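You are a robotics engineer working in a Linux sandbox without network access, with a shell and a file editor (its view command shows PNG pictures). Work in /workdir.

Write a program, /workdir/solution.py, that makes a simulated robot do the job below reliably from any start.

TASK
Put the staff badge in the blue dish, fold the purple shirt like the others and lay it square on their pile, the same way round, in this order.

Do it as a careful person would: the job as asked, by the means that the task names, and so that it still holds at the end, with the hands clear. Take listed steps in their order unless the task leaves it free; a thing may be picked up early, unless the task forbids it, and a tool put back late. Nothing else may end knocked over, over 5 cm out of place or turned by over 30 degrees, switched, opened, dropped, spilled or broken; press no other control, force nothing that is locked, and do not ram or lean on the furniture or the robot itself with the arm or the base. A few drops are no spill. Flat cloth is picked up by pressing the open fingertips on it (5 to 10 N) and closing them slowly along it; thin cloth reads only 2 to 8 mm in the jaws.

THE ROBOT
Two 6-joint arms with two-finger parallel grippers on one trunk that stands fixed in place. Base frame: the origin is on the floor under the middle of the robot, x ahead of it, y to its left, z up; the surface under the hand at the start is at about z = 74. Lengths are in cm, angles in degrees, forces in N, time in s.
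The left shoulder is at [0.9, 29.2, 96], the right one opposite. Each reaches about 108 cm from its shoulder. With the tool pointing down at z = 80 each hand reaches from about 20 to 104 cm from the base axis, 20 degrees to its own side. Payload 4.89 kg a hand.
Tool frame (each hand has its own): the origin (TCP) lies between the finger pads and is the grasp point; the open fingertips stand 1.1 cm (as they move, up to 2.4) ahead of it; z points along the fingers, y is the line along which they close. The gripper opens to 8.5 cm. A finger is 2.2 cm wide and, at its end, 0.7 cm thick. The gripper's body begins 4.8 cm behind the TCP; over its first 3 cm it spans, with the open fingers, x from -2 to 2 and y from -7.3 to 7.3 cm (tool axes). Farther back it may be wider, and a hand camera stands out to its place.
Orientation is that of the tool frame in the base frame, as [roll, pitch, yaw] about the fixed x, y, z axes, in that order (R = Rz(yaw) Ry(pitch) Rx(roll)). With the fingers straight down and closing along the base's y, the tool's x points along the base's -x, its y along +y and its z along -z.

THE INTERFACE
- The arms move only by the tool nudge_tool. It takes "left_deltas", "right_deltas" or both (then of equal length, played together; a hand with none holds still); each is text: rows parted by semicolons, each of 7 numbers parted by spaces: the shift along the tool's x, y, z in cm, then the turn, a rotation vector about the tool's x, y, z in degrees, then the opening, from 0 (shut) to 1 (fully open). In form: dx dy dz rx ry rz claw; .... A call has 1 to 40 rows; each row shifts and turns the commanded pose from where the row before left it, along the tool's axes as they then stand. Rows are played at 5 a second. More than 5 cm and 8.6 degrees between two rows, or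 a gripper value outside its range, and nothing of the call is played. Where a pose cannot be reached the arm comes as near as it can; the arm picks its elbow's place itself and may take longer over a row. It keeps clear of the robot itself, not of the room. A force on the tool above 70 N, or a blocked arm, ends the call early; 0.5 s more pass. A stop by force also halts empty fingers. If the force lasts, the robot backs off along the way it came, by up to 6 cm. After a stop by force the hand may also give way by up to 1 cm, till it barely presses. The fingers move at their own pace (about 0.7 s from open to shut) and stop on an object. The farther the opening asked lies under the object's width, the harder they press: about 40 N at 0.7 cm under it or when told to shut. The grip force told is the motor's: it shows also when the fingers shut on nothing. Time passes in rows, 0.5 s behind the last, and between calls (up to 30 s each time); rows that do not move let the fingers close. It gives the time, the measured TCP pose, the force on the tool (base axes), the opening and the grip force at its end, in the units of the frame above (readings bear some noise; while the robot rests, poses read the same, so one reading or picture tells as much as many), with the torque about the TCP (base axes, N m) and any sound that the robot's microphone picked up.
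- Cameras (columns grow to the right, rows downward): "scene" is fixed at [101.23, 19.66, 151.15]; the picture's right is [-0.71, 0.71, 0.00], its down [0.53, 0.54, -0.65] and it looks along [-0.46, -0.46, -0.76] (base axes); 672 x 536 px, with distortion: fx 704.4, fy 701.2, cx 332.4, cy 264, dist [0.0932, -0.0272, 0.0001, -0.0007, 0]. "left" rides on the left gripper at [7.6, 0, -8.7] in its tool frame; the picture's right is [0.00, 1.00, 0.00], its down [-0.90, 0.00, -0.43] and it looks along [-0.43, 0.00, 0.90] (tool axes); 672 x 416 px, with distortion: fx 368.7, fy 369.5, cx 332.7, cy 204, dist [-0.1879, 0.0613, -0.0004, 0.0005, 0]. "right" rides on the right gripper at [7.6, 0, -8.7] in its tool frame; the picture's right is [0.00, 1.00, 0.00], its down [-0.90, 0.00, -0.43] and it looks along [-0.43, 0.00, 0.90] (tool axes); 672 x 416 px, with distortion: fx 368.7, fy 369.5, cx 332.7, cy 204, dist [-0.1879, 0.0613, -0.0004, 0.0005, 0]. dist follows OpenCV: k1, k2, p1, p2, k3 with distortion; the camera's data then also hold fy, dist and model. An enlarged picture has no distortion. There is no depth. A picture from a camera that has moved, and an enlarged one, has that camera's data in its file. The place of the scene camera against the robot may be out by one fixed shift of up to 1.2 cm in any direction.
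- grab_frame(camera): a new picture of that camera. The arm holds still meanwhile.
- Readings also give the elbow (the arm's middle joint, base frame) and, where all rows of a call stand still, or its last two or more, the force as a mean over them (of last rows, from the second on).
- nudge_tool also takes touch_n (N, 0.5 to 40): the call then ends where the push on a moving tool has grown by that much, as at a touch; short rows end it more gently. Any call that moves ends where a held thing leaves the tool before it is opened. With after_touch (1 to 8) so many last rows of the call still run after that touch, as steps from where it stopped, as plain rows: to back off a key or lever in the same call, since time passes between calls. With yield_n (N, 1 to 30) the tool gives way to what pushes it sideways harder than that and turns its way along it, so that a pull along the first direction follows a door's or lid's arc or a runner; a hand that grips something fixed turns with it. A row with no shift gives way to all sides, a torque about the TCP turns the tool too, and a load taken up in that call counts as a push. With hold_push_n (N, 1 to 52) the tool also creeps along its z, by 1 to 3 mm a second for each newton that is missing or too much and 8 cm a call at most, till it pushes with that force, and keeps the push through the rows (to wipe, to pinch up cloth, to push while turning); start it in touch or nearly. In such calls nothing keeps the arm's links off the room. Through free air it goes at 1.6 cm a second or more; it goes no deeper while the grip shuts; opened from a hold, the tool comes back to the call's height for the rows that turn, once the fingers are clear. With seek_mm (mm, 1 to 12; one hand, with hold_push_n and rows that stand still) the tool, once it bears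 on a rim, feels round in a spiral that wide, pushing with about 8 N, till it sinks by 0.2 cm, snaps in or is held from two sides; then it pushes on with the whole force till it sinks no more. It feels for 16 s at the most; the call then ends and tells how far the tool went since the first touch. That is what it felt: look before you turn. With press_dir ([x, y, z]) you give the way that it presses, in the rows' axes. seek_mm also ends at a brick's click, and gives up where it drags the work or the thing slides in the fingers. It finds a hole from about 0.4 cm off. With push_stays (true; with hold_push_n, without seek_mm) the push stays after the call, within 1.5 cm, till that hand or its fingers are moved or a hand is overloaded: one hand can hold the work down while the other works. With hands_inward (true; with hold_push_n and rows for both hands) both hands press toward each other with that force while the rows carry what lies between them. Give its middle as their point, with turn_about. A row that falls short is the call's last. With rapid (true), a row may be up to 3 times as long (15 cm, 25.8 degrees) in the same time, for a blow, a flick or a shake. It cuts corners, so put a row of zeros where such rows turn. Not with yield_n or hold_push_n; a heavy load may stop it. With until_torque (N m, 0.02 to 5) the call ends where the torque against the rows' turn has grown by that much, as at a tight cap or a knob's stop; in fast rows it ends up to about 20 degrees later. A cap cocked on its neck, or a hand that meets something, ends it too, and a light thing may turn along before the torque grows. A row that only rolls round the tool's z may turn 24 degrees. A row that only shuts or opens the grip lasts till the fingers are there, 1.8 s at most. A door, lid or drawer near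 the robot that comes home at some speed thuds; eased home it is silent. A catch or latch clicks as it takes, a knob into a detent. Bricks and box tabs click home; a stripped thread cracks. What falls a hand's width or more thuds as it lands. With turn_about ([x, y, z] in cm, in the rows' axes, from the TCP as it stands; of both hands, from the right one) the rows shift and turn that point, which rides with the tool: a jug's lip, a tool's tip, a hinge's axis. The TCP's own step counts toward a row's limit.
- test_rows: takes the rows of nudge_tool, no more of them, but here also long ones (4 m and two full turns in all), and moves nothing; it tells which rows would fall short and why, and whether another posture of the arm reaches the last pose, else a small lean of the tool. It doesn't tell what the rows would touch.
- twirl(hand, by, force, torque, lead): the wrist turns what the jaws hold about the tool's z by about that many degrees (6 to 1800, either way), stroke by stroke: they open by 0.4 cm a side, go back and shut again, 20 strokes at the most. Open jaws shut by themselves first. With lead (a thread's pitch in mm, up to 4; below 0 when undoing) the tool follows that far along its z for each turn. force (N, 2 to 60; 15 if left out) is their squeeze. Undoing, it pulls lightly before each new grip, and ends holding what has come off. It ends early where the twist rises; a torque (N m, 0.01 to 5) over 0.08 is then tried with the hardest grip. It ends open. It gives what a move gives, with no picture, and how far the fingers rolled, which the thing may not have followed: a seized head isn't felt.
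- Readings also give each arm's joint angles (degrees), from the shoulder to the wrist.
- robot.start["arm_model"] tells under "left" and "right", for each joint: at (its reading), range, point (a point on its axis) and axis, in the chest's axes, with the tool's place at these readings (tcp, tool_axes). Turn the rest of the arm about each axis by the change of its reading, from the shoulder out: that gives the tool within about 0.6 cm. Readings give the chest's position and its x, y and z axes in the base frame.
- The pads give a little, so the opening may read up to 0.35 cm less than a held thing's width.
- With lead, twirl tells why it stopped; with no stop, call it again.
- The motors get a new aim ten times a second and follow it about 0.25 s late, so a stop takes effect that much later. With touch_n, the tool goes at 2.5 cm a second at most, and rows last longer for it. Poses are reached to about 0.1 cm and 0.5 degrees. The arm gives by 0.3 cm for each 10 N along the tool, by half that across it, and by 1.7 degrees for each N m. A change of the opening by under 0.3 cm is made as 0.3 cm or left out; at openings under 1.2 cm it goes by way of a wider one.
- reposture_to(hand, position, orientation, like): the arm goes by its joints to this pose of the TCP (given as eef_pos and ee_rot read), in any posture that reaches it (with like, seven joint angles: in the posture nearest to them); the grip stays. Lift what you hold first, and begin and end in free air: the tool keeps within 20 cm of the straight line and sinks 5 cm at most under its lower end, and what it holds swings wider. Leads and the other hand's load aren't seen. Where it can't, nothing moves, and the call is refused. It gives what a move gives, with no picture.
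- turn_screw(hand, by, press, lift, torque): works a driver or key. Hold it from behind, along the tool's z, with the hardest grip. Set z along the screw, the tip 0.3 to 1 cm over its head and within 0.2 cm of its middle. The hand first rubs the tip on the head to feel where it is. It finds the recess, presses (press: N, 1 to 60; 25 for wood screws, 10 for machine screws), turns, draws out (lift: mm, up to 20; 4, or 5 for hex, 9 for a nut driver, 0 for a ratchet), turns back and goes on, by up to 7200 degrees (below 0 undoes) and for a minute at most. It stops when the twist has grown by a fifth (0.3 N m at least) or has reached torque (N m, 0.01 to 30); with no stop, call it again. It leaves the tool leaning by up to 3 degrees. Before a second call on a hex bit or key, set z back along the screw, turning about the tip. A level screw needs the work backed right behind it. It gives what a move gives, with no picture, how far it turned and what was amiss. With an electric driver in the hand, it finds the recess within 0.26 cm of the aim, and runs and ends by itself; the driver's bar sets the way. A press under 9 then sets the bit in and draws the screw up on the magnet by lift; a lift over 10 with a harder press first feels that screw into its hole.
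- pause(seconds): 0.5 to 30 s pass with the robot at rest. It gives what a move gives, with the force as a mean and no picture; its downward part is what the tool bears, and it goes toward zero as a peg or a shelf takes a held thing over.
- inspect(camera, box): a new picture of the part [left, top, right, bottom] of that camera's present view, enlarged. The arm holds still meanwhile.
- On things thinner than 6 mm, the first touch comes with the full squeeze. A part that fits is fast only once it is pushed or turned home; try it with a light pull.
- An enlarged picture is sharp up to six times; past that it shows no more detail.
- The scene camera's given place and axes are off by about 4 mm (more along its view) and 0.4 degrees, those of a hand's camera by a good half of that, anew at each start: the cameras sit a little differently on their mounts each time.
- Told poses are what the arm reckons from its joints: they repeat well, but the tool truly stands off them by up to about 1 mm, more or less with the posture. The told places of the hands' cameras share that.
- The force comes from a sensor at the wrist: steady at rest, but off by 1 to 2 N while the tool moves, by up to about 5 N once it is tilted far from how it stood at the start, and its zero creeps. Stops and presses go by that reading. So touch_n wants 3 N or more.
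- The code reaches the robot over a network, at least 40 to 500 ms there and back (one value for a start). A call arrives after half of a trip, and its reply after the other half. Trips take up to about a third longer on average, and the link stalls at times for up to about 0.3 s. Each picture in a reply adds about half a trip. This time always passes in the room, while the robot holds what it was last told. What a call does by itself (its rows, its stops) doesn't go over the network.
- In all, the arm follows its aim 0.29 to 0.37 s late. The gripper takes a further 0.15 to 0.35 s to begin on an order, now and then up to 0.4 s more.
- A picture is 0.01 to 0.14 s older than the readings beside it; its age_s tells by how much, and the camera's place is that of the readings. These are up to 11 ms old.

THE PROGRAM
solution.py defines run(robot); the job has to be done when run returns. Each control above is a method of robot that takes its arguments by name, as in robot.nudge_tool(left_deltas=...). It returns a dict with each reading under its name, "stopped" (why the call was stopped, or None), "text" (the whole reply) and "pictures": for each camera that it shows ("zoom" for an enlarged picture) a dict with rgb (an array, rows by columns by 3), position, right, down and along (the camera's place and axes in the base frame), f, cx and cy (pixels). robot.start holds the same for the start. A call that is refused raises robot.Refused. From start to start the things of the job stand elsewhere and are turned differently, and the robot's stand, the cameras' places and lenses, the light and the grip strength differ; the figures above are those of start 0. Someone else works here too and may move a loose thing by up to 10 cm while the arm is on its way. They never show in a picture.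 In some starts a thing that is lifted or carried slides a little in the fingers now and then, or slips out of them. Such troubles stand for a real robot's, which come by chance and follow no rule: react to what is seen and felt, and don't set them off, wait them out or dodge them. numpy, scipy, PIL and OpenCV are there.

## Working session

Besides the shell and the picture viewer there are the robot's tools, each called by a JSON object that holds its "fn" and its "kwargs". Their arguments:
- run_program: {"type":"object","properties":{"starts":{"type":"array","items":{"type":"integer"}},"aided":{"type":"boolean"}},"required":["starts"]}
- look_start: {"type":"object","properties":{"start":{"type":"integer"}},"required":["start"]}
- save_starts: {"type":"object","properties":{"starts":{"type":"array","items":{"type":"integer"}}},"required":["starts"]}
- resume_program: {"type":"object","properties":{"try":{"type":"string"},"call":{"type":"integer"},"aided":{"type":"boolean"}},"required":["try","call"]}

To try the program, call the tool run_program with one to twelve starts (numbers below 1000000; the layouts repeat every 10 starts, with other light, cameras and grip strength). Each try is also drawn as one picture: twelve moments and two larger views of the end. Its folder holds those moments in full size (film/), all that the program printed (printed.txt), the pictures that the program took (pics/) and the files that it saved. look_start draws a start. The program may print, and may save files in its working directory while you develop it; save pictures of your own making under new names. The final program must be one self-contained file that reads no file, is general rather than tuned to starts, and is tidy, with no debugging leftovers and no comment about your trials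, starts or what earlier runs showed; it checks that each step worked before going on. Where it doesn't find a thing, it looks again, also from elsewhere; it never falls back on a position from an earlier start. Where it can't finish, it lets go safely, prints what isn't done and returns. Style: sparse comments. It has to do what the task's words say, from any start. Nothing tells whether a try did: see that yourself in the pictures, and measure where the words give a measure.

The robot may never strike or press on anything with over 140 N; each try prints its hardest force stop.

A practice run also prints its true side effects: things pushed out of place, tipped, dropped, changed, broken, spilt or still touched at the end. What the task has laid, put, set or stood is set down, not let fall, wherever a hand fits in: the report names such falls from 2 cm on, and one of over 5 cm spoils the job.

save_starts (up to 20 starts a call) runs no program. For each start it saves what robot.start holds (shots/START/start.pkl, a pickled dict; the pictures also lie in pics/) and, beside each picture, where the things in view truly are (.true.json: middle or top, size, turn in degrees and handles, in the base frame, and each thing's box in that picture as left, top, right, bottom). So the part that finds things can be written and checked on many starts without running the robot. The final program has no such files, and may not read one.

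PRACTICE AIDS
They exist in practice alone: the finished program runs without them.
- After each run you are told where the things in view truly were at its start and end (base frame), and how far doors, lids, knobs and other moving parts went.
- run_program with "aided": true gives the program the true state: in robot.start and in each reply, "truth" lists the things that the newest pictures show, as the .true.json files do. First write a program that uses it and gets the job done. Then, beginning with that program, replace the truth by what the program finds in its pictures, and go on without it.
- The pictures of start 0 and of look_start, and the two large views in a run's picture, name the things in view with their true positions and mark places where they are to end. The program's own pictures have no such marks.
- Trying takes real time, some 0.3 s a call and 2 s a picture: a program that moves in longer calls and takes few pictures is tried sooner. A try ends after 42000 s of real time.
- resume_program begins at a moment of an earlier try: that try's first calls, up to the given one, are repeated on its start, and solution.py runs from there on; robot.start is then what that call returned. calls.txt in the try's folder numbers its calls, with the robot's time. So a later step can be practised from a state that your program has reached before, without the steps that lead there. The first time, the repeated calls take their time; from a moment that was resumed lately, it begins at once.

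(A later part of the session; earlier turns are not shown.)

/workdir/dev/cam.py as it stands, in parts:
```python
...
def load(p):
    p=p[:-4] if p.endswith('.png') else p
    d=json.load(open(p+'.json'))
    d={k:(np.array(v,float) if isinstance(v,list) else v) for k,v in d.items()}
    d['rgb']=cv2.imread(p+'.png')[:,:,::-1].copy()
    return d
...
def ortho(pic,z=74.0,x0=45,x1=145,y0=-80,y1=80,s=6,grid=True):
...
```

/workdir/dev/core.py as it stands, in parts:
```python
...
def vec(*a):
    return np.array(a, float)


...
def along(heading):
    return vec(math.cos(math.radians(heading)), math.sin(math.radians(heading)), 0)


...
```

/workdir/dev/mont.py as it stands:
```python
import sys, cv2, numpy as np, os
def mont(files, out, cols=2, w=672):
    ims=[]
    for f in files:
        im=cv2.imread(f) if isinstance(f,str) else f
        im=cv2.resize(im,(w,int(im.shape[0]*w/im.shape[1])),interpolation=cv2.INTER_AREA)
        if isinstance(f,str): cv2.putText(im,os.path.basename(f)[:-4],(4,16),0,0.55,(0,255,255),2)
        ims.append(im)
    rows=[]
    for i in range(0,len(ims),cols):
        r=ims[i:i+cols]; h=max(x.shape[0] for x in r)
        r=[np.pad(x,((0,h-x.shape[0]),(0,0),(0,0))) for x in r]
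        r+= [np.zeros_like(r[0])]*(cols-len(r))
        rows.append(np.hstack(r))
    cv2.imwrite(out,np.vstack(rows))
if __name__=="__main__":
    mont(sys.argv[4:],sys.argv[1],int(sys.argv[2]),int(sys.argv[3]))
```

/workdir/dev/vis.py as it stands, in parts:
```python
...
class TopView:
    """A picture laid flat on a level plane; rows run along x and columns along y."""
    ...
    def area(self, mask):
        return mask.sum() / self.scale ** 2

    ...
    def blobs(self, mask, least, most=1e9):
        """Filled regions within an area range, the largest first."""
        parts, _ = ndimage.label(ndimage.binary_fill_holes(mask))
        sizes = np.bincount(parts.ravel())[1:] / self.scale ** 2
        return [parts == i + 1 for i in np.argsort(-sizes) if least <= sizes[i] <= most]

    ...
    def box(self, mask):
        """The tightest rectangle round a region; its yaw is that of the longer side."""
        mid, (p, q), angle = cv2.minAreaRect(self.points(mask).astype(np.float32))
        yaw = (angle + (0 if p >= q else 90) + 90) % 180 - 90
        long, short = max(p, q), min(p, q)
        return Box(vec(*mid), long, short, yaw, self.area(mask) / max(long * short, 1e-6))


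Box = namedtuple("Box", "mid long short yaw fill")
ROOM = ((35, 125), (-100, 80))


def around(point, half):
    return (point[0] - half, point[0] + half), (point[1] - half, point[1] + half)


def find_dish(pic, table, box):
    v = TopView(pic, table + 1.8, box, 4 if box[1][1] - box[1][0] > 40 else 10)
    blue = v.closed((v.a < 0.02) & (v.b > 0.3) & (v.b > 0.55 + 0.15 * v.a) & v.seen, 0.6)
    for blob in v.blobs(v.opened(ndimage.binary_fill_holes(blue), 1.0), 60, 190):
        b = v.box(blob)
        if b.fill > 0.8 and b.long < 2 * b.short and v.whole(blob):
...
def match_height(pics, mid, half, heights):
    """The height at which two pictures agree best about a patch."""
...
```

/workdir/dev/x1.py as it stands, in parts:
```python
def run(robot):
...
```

View /workdir/tmp/m.png

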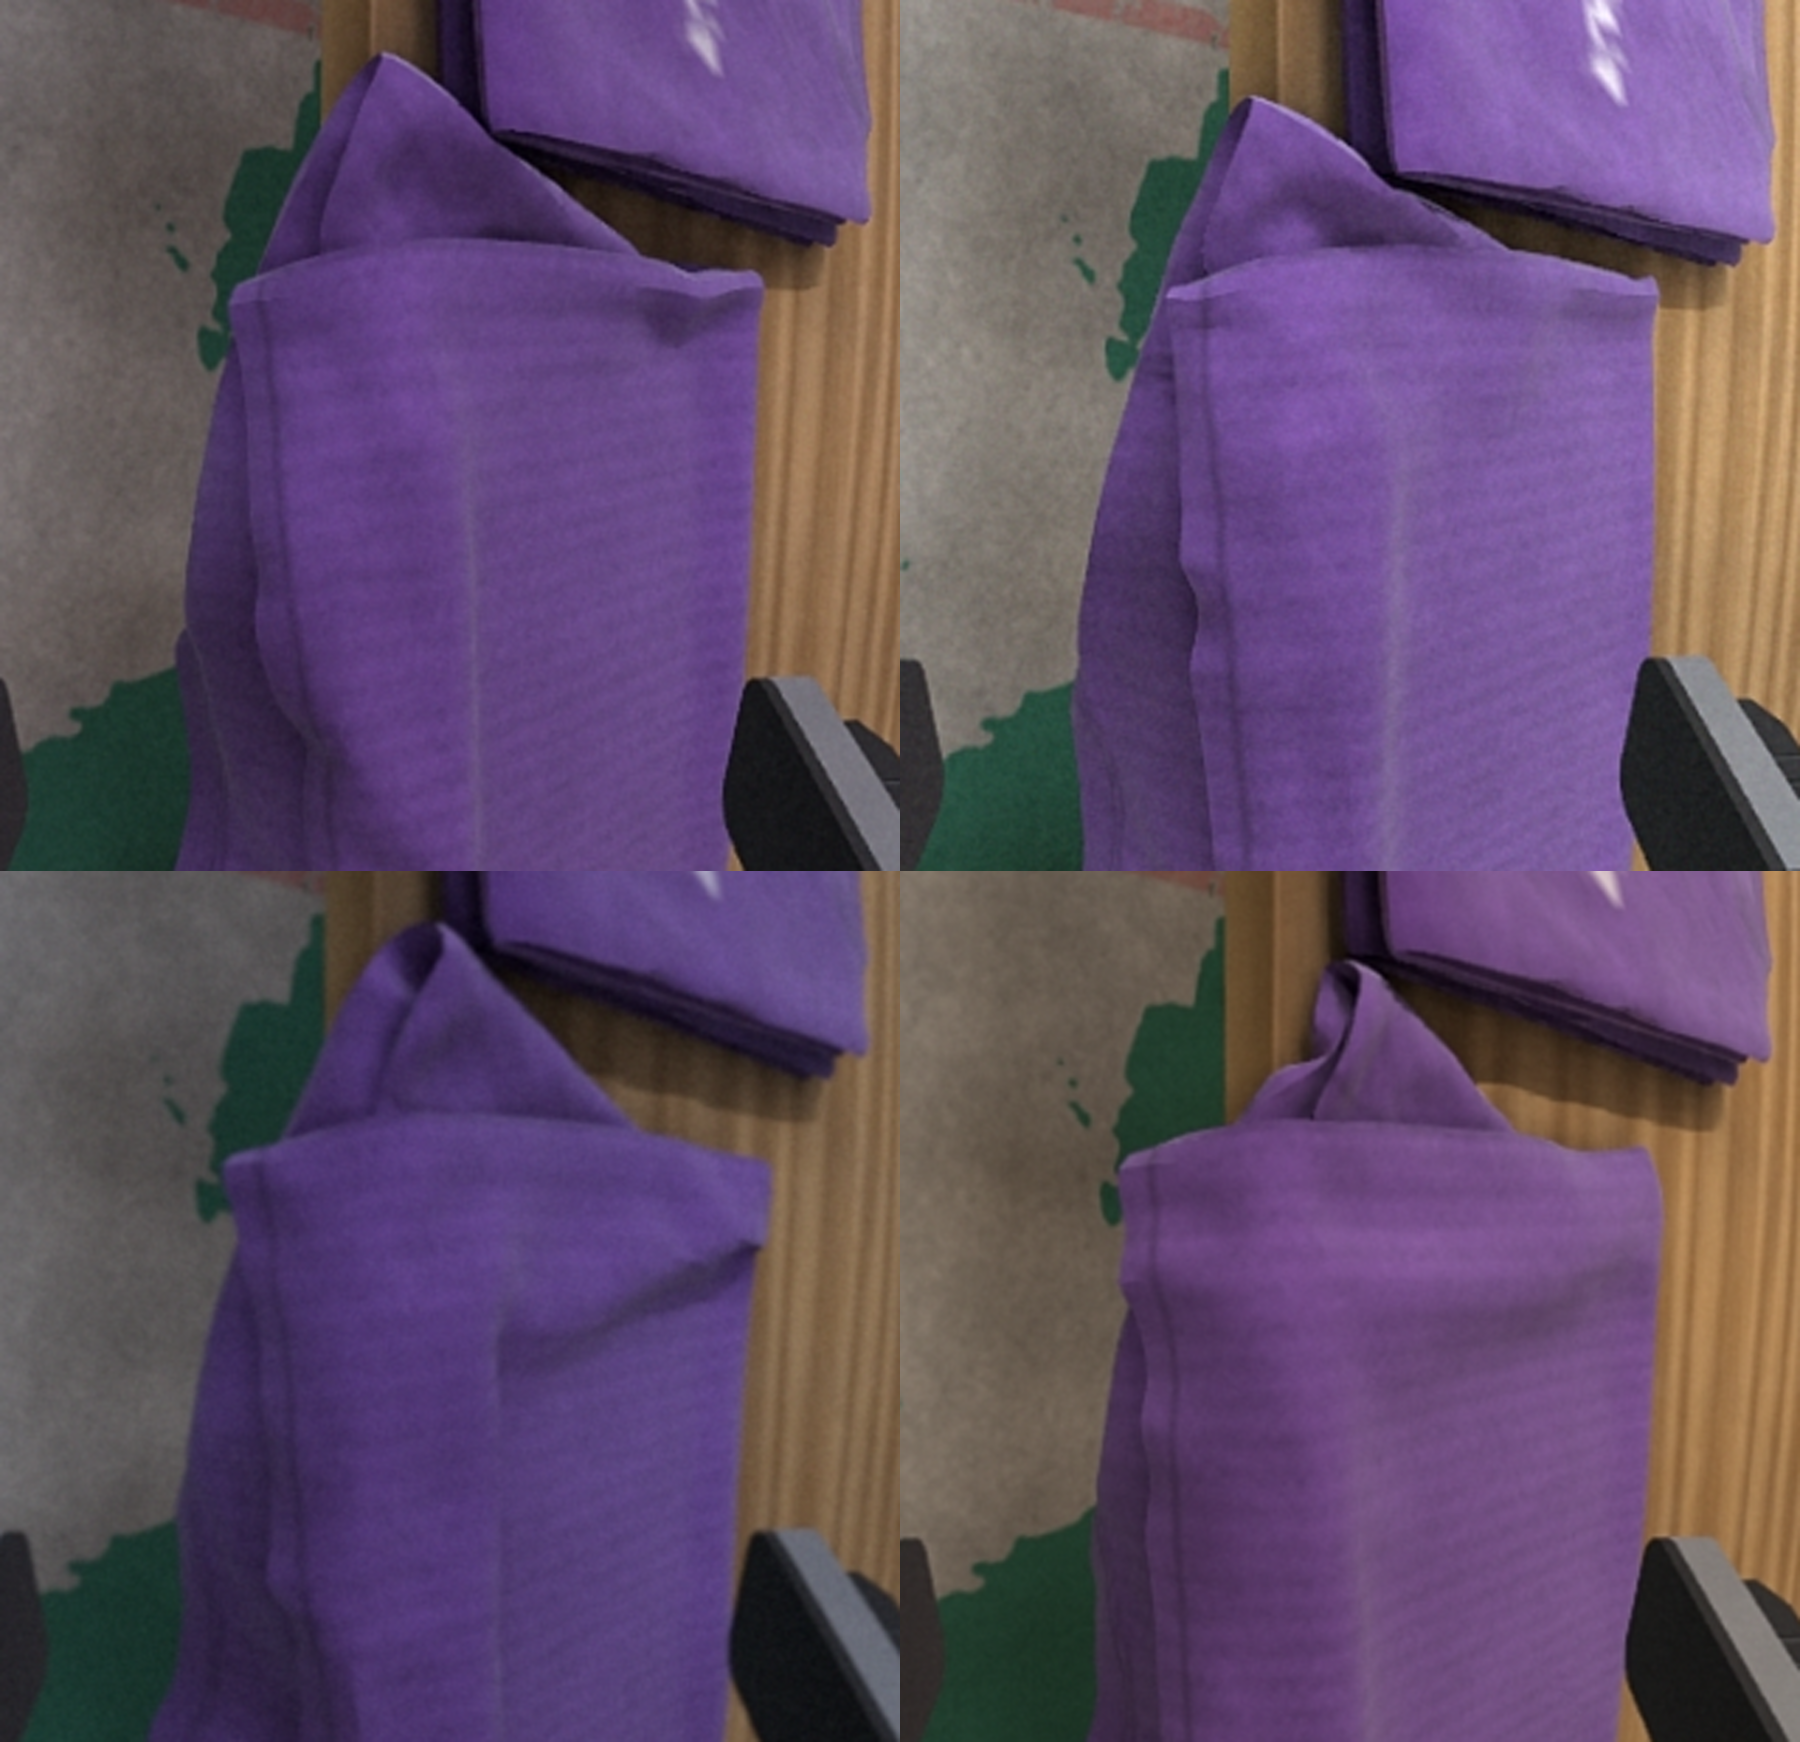

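```bash
cd /workdir/dev; python3 - <<'E'
import glob,cv2,json
from cam import *
from mont import mont
ims=[]
for n,oy in ((9,-10),(0,0)):
    f=sorted(glob.glob('../runs/018_start%d/pics/*_left.png'%n))[2]
    im=ortho(load(f),77.9,57,103,7+oy,51+oy,20)[:,:,::-1].copy()
    im=np.clip(im.astype(float)*1.4,0,255).astype(np.uint8)
    def px(x,y): return (int((51+oy-y)*20),int((103-x)*20))
    cv2.rectangle(im,px(98.3,43.2+oy),px(61.1,14.6+oy),(0,255,0),1)
    cv2.rectangle(im,px(100.1,42.5+oy),px(62.9,13.9+oy),(0,0,255),1)
    ims.append(im)
mont(ims,'../tmp/m.png',2,880)
E
```

```text
(no output)
```

View /workdir/tmp/m.png

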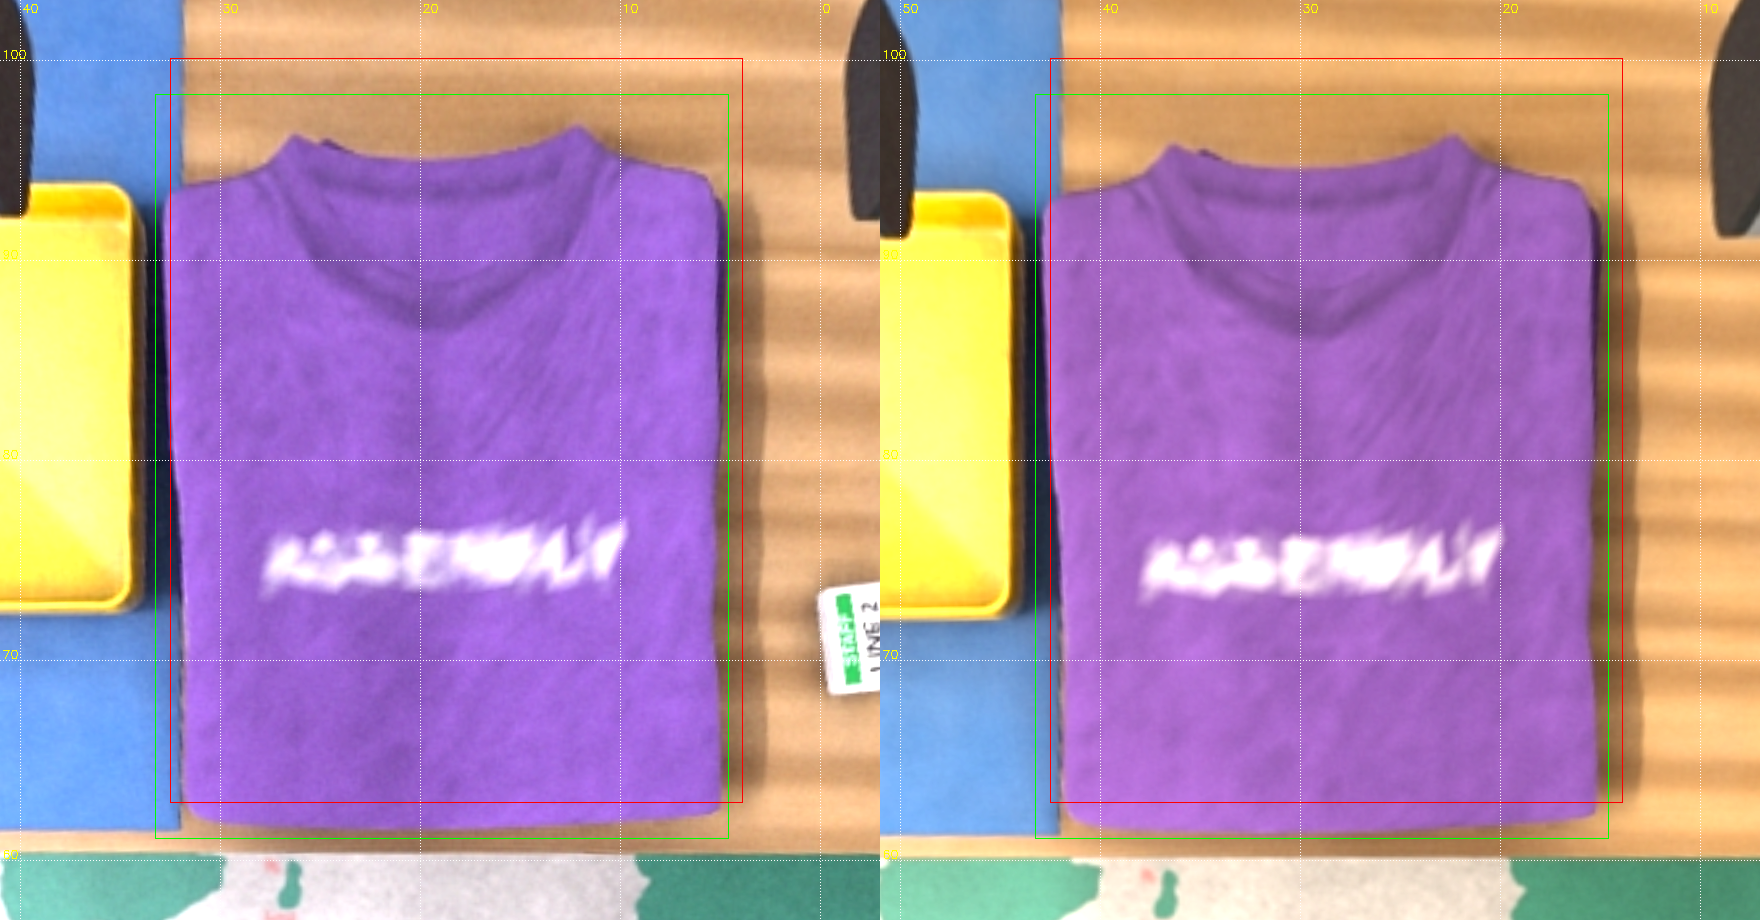

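```bash
cd /workdir/runs; ls | tr '\n' ' '; echo; grep -l -i "left the tool" */printed.txt */calls.txt; grep -i -H "left the tool" */printed.txt | cut -c1-200; head -c 1500 018_start7/calls.txt; grep -E "swung|draped" 018_start7/printed.txt | cut -c1-200; grep -A12 "def take_crease" ../dev/job_v015.py
```

```text
002_start1 003_start0 004_start0 005_start0 005_start1 005_start10 005_start5 007_start0 007_start1 007_start10 007_start11 007_start15 007_start20 007_start21 007_start25 007_start30 007_start31 007_start35 007_start5 008_start11 009_start20 010_start0 010_start1 010_start2 010_start3 010_start4 010_start5 010_start6 010_start7 010_start8 010_start9 011_start0 011_start1 011_start3 011_start8 012_start1 012_start2 012_start3 012_start8 013_start2 014_start2 015_start2 016_start2 017_start2 018_start0 018_start1 018_start3 018_start4 018_start5 018_start6 018_start7 018_start9 
007_start10/printed.txt
007_start10/printed.txt:lift real=3435 t=81.8 | l [72.   6.  92.5] w=0.44 F=[0.6, 2.2, -1.0] | r [ 72.  -13.5  92.8] w=0.00 F=[1.1, -0.7, 0.1] STOP stopped in row 5 (right hand): the held thing left t
1 3.6 s nudge_tool
2 4.0 s grab_frame
3 4.7 s grab_frame
4 8.8 s nudge_tool
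5 12.1 s nudge_tool
6 15.7 s nudge_tool
7 16.2 s grab_frame
8 22.8 s nudge_tool
9 24.1 s nudge_tool
10 24.5 s grab_frame
11 26.9 s nudge_tool
12 29.9 s nudge_tool
13 31.8 s nudge_tool
14 35.6 s nudge_tool
15 37.8 s nudge_tool
16 38.3 s grab_frame
17 40.6 s nudge_tool
18 43.0 s nudge_tool
19 44.7 s nudge_tool
20 46.9 s nudge_tool
21 47.4 s grab_frame
22 51.7 s nudge_tool
23 52.1 s grab_frame
24 55.7 s nudge_tool
25 58.7 s nudge_tool
26 61.2 s nudge_tool
27 63.1 s nudge_tool
28 69.4 s nudge_tool
29 69.8 s grab_frame
30 71.7 s nudge_tool
31 72.1 s grab_frame
32 74.1 s nudge_tool
33 74.5 s grab_frame
34 75.5 s grab_frame
35 78.0 s nudge_tool
36 78.4 s grab_frame
37 80.7 s nudge_tool
38 83.5 s nudge_tool
39 87.0 s nudge_tool
40 89.7 s nudge_tool
41 90.2 s grab_frame
42 93.9 s nudge_tool
43 99.1 s nudge_tool
44 101.8 s nudge_tool
45 105.7 s nudge_tool
46 106.1 s grab_frame
47 106.7 s grab_frame
48 107.4 s grab_frame
49 113.8 s nudge_tool
50 118.3 s nudge_tool
51 118.7 s grab_frame
52 127.8 s nudge_tool
53 128.3 s grab_frame
54 130.9 s nudge_tool
55 132.8 s nudge_tool
56 133.2 s grab_frame
57 135.4 s nudge_tool
58 139.5 s nudge_tool
59 139.9 s grab_frame
60 149.3 s nudge_tool
61 151.2 s nudge_tool
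62 153.7 s nudge_tool
63 155.8 s nudge_tool
64 161.9 s nudge_tool
65 164.2 s nudge_tool
66 166.3 s nudge_tool
67 168.9 s nudge_tool
68 169.4 s grab_frame
69 178.8 s nudge_tool
70 181.5 s nudge_tool
71 183.7 s nudge#74 t197 r4836 swung || l (92.9 19.4 128.2) w0.49 F(0.5 -0.6 -3.6) | r (69.2 18.0 128.5) w0.65 F(0.6 -1.0 -0.8)
#76 t205 r5227 draped || l (91.8 34.9 79.8) w0.49 F(0.7 0.3 -2.8) | r (68.6 33.6 79.9) w0.68 F(0.6 -1.7 2.8)
```

```bash
cd /workdir/dev; cp job.py job_v018.py; cp vis.py vis_v018.py; python3 - <<'E'
s=open('vis.py').read()
s=s.replace('''        return Box(vec(*mid), long, short, yaw, self.area(mask) / max(long * short, 1e-6))

''','''        return Box(vec(*mid), long, short, yaw, self.area(mask) / max(long * short, 1e-6))

    def squared(self, mask):
        """A folded shirt's rectangle, turned as its two sides run."""
        b, points = self.box(mask), self.points(mask)
        mid, yaw = b.mid, b.yaw
        for _ in range(2):
            axes = np.array([along(yaw)[:2], along(yaw + 90)[:2]])
            s, t = axes @ (points - mid).T
            marks = np.linspace(-0.4, 0.33, 12) * b.long
            sides = np.array([np.percentile(t[abs(s - m) < 0.6], (0, 100)) for m in marks])
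            slope, offset = np.polyfit(marks, sides.mean(1), 1)
            mid, yaw = mid + vec((s.min() + s.max()) / 2, offset) @ axes, yaw + math.degrees(slope)
        return Box(mid, np.ptp(s), np.median(np.diff(sides)), yaw, b.fill)

''')
open('vis.py','w').write(s)
E
cat core.py vis.py > /tmp/v.py; python3 - <<'E'
import sys,glob; sys.path.insert(0,'/workdir/dev')
exec(open('/tmp/v.py').read())
from cam import load
np.set_printoptions(precision=2,suppress=True)
for n,pt,oy,ox in ((0,77.2,0,0),(1,76.8,0,0),(3,77.2,-15,5),(4,76.8,-10,0),(5,76.8,0,0),(6,78,-10,0),(7,77.2,-5,5),(9,77.8,-10,0)):
    P=[load(f) for f in sorted(glob.glob('/workdir/runs/018_start%d/pics/0*_left.png'%n))[1:3]]
    R=load(sorted(glob.glob('/workdir/runs/018_start%d/pics/0*_right.png'%n))[1])
    for p in P+[R]: p['on_hand']=True
    mid=vec(79.2+ox,29+oy)
    zs=np.arange(72,84,0.1)
    print(n,'z lookouts %.1f'%pt,'L+top',np.array(match_height(P,mid,11,zs)),'R+top',np.array(match_height([R,P[1]],mid,11,zs)),end=' ')
    for z in (pt-0.5,77.2):
        v=TopView(P[1],z,around(mid,26)); b=v.squared(v.blobs(v.cloth,300)[0])
        print(b.mid-vec(ox,oy),np.array(b[1:4]),end=' ')
    print()
E
```

```text
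0 z lookouts 77.2 L+top [77.    0.99] R+top [77.3   0.97] [78.93 28.89] [35.22 27.39  1.31] [78.81 28.87] [34.94 27.16  1.39] 
1 z lookouts 76.8 L+top [77.5   0.98] R+top [76.9   0.95] [79.36 28.79] [35.96 27.64  0.88] [79.12 28.78] [35.43 27.14  0.98] 
3 z lookouts 77.2 L+top [76.8   0.99] R+top [78.    0.77] [78.69 29.06] [35.17 27.52  1.57] [78.57 29.05] [34.92 27.15  1.49] 
4 z lookouts 76.8 L+top [76.9   0.98] R+top [77.1   0.81] [79.08 28.92] [35.83 27.78  1.79] [78.88 28.94] [35.2  27.28  1.91] 
5 z lookouts 76.8 L+top [76.9   0.99] R+top [77.    0.91] [79.   29.05] [35.44 27.67  1.81] [78.77 29.06] [34.89 27.17  1.76] 
6 z lookouts 78.0 L+top [77.2  1. ] R+top [78.    0.96] [79.29 28.94] [34.92 27.28  1.61] [79.28 28.93] [34.94 27.41  1.81] 
7 z lookouts 77.2 L+top [77.    0.99] R+top [77.2   0.97] [79.07 28.93] [35.45 27.4   1.34] [78.94 28.88] [35.19 27.16  1.45] 
9 z lookouts 77.8 L+top [77.1   0.99] R+top [77.5   0.84] [79.14 28.69] [35.38 27.4   1.04] [79.13 28.7 ] [35.39 27.4   1.16] 
```

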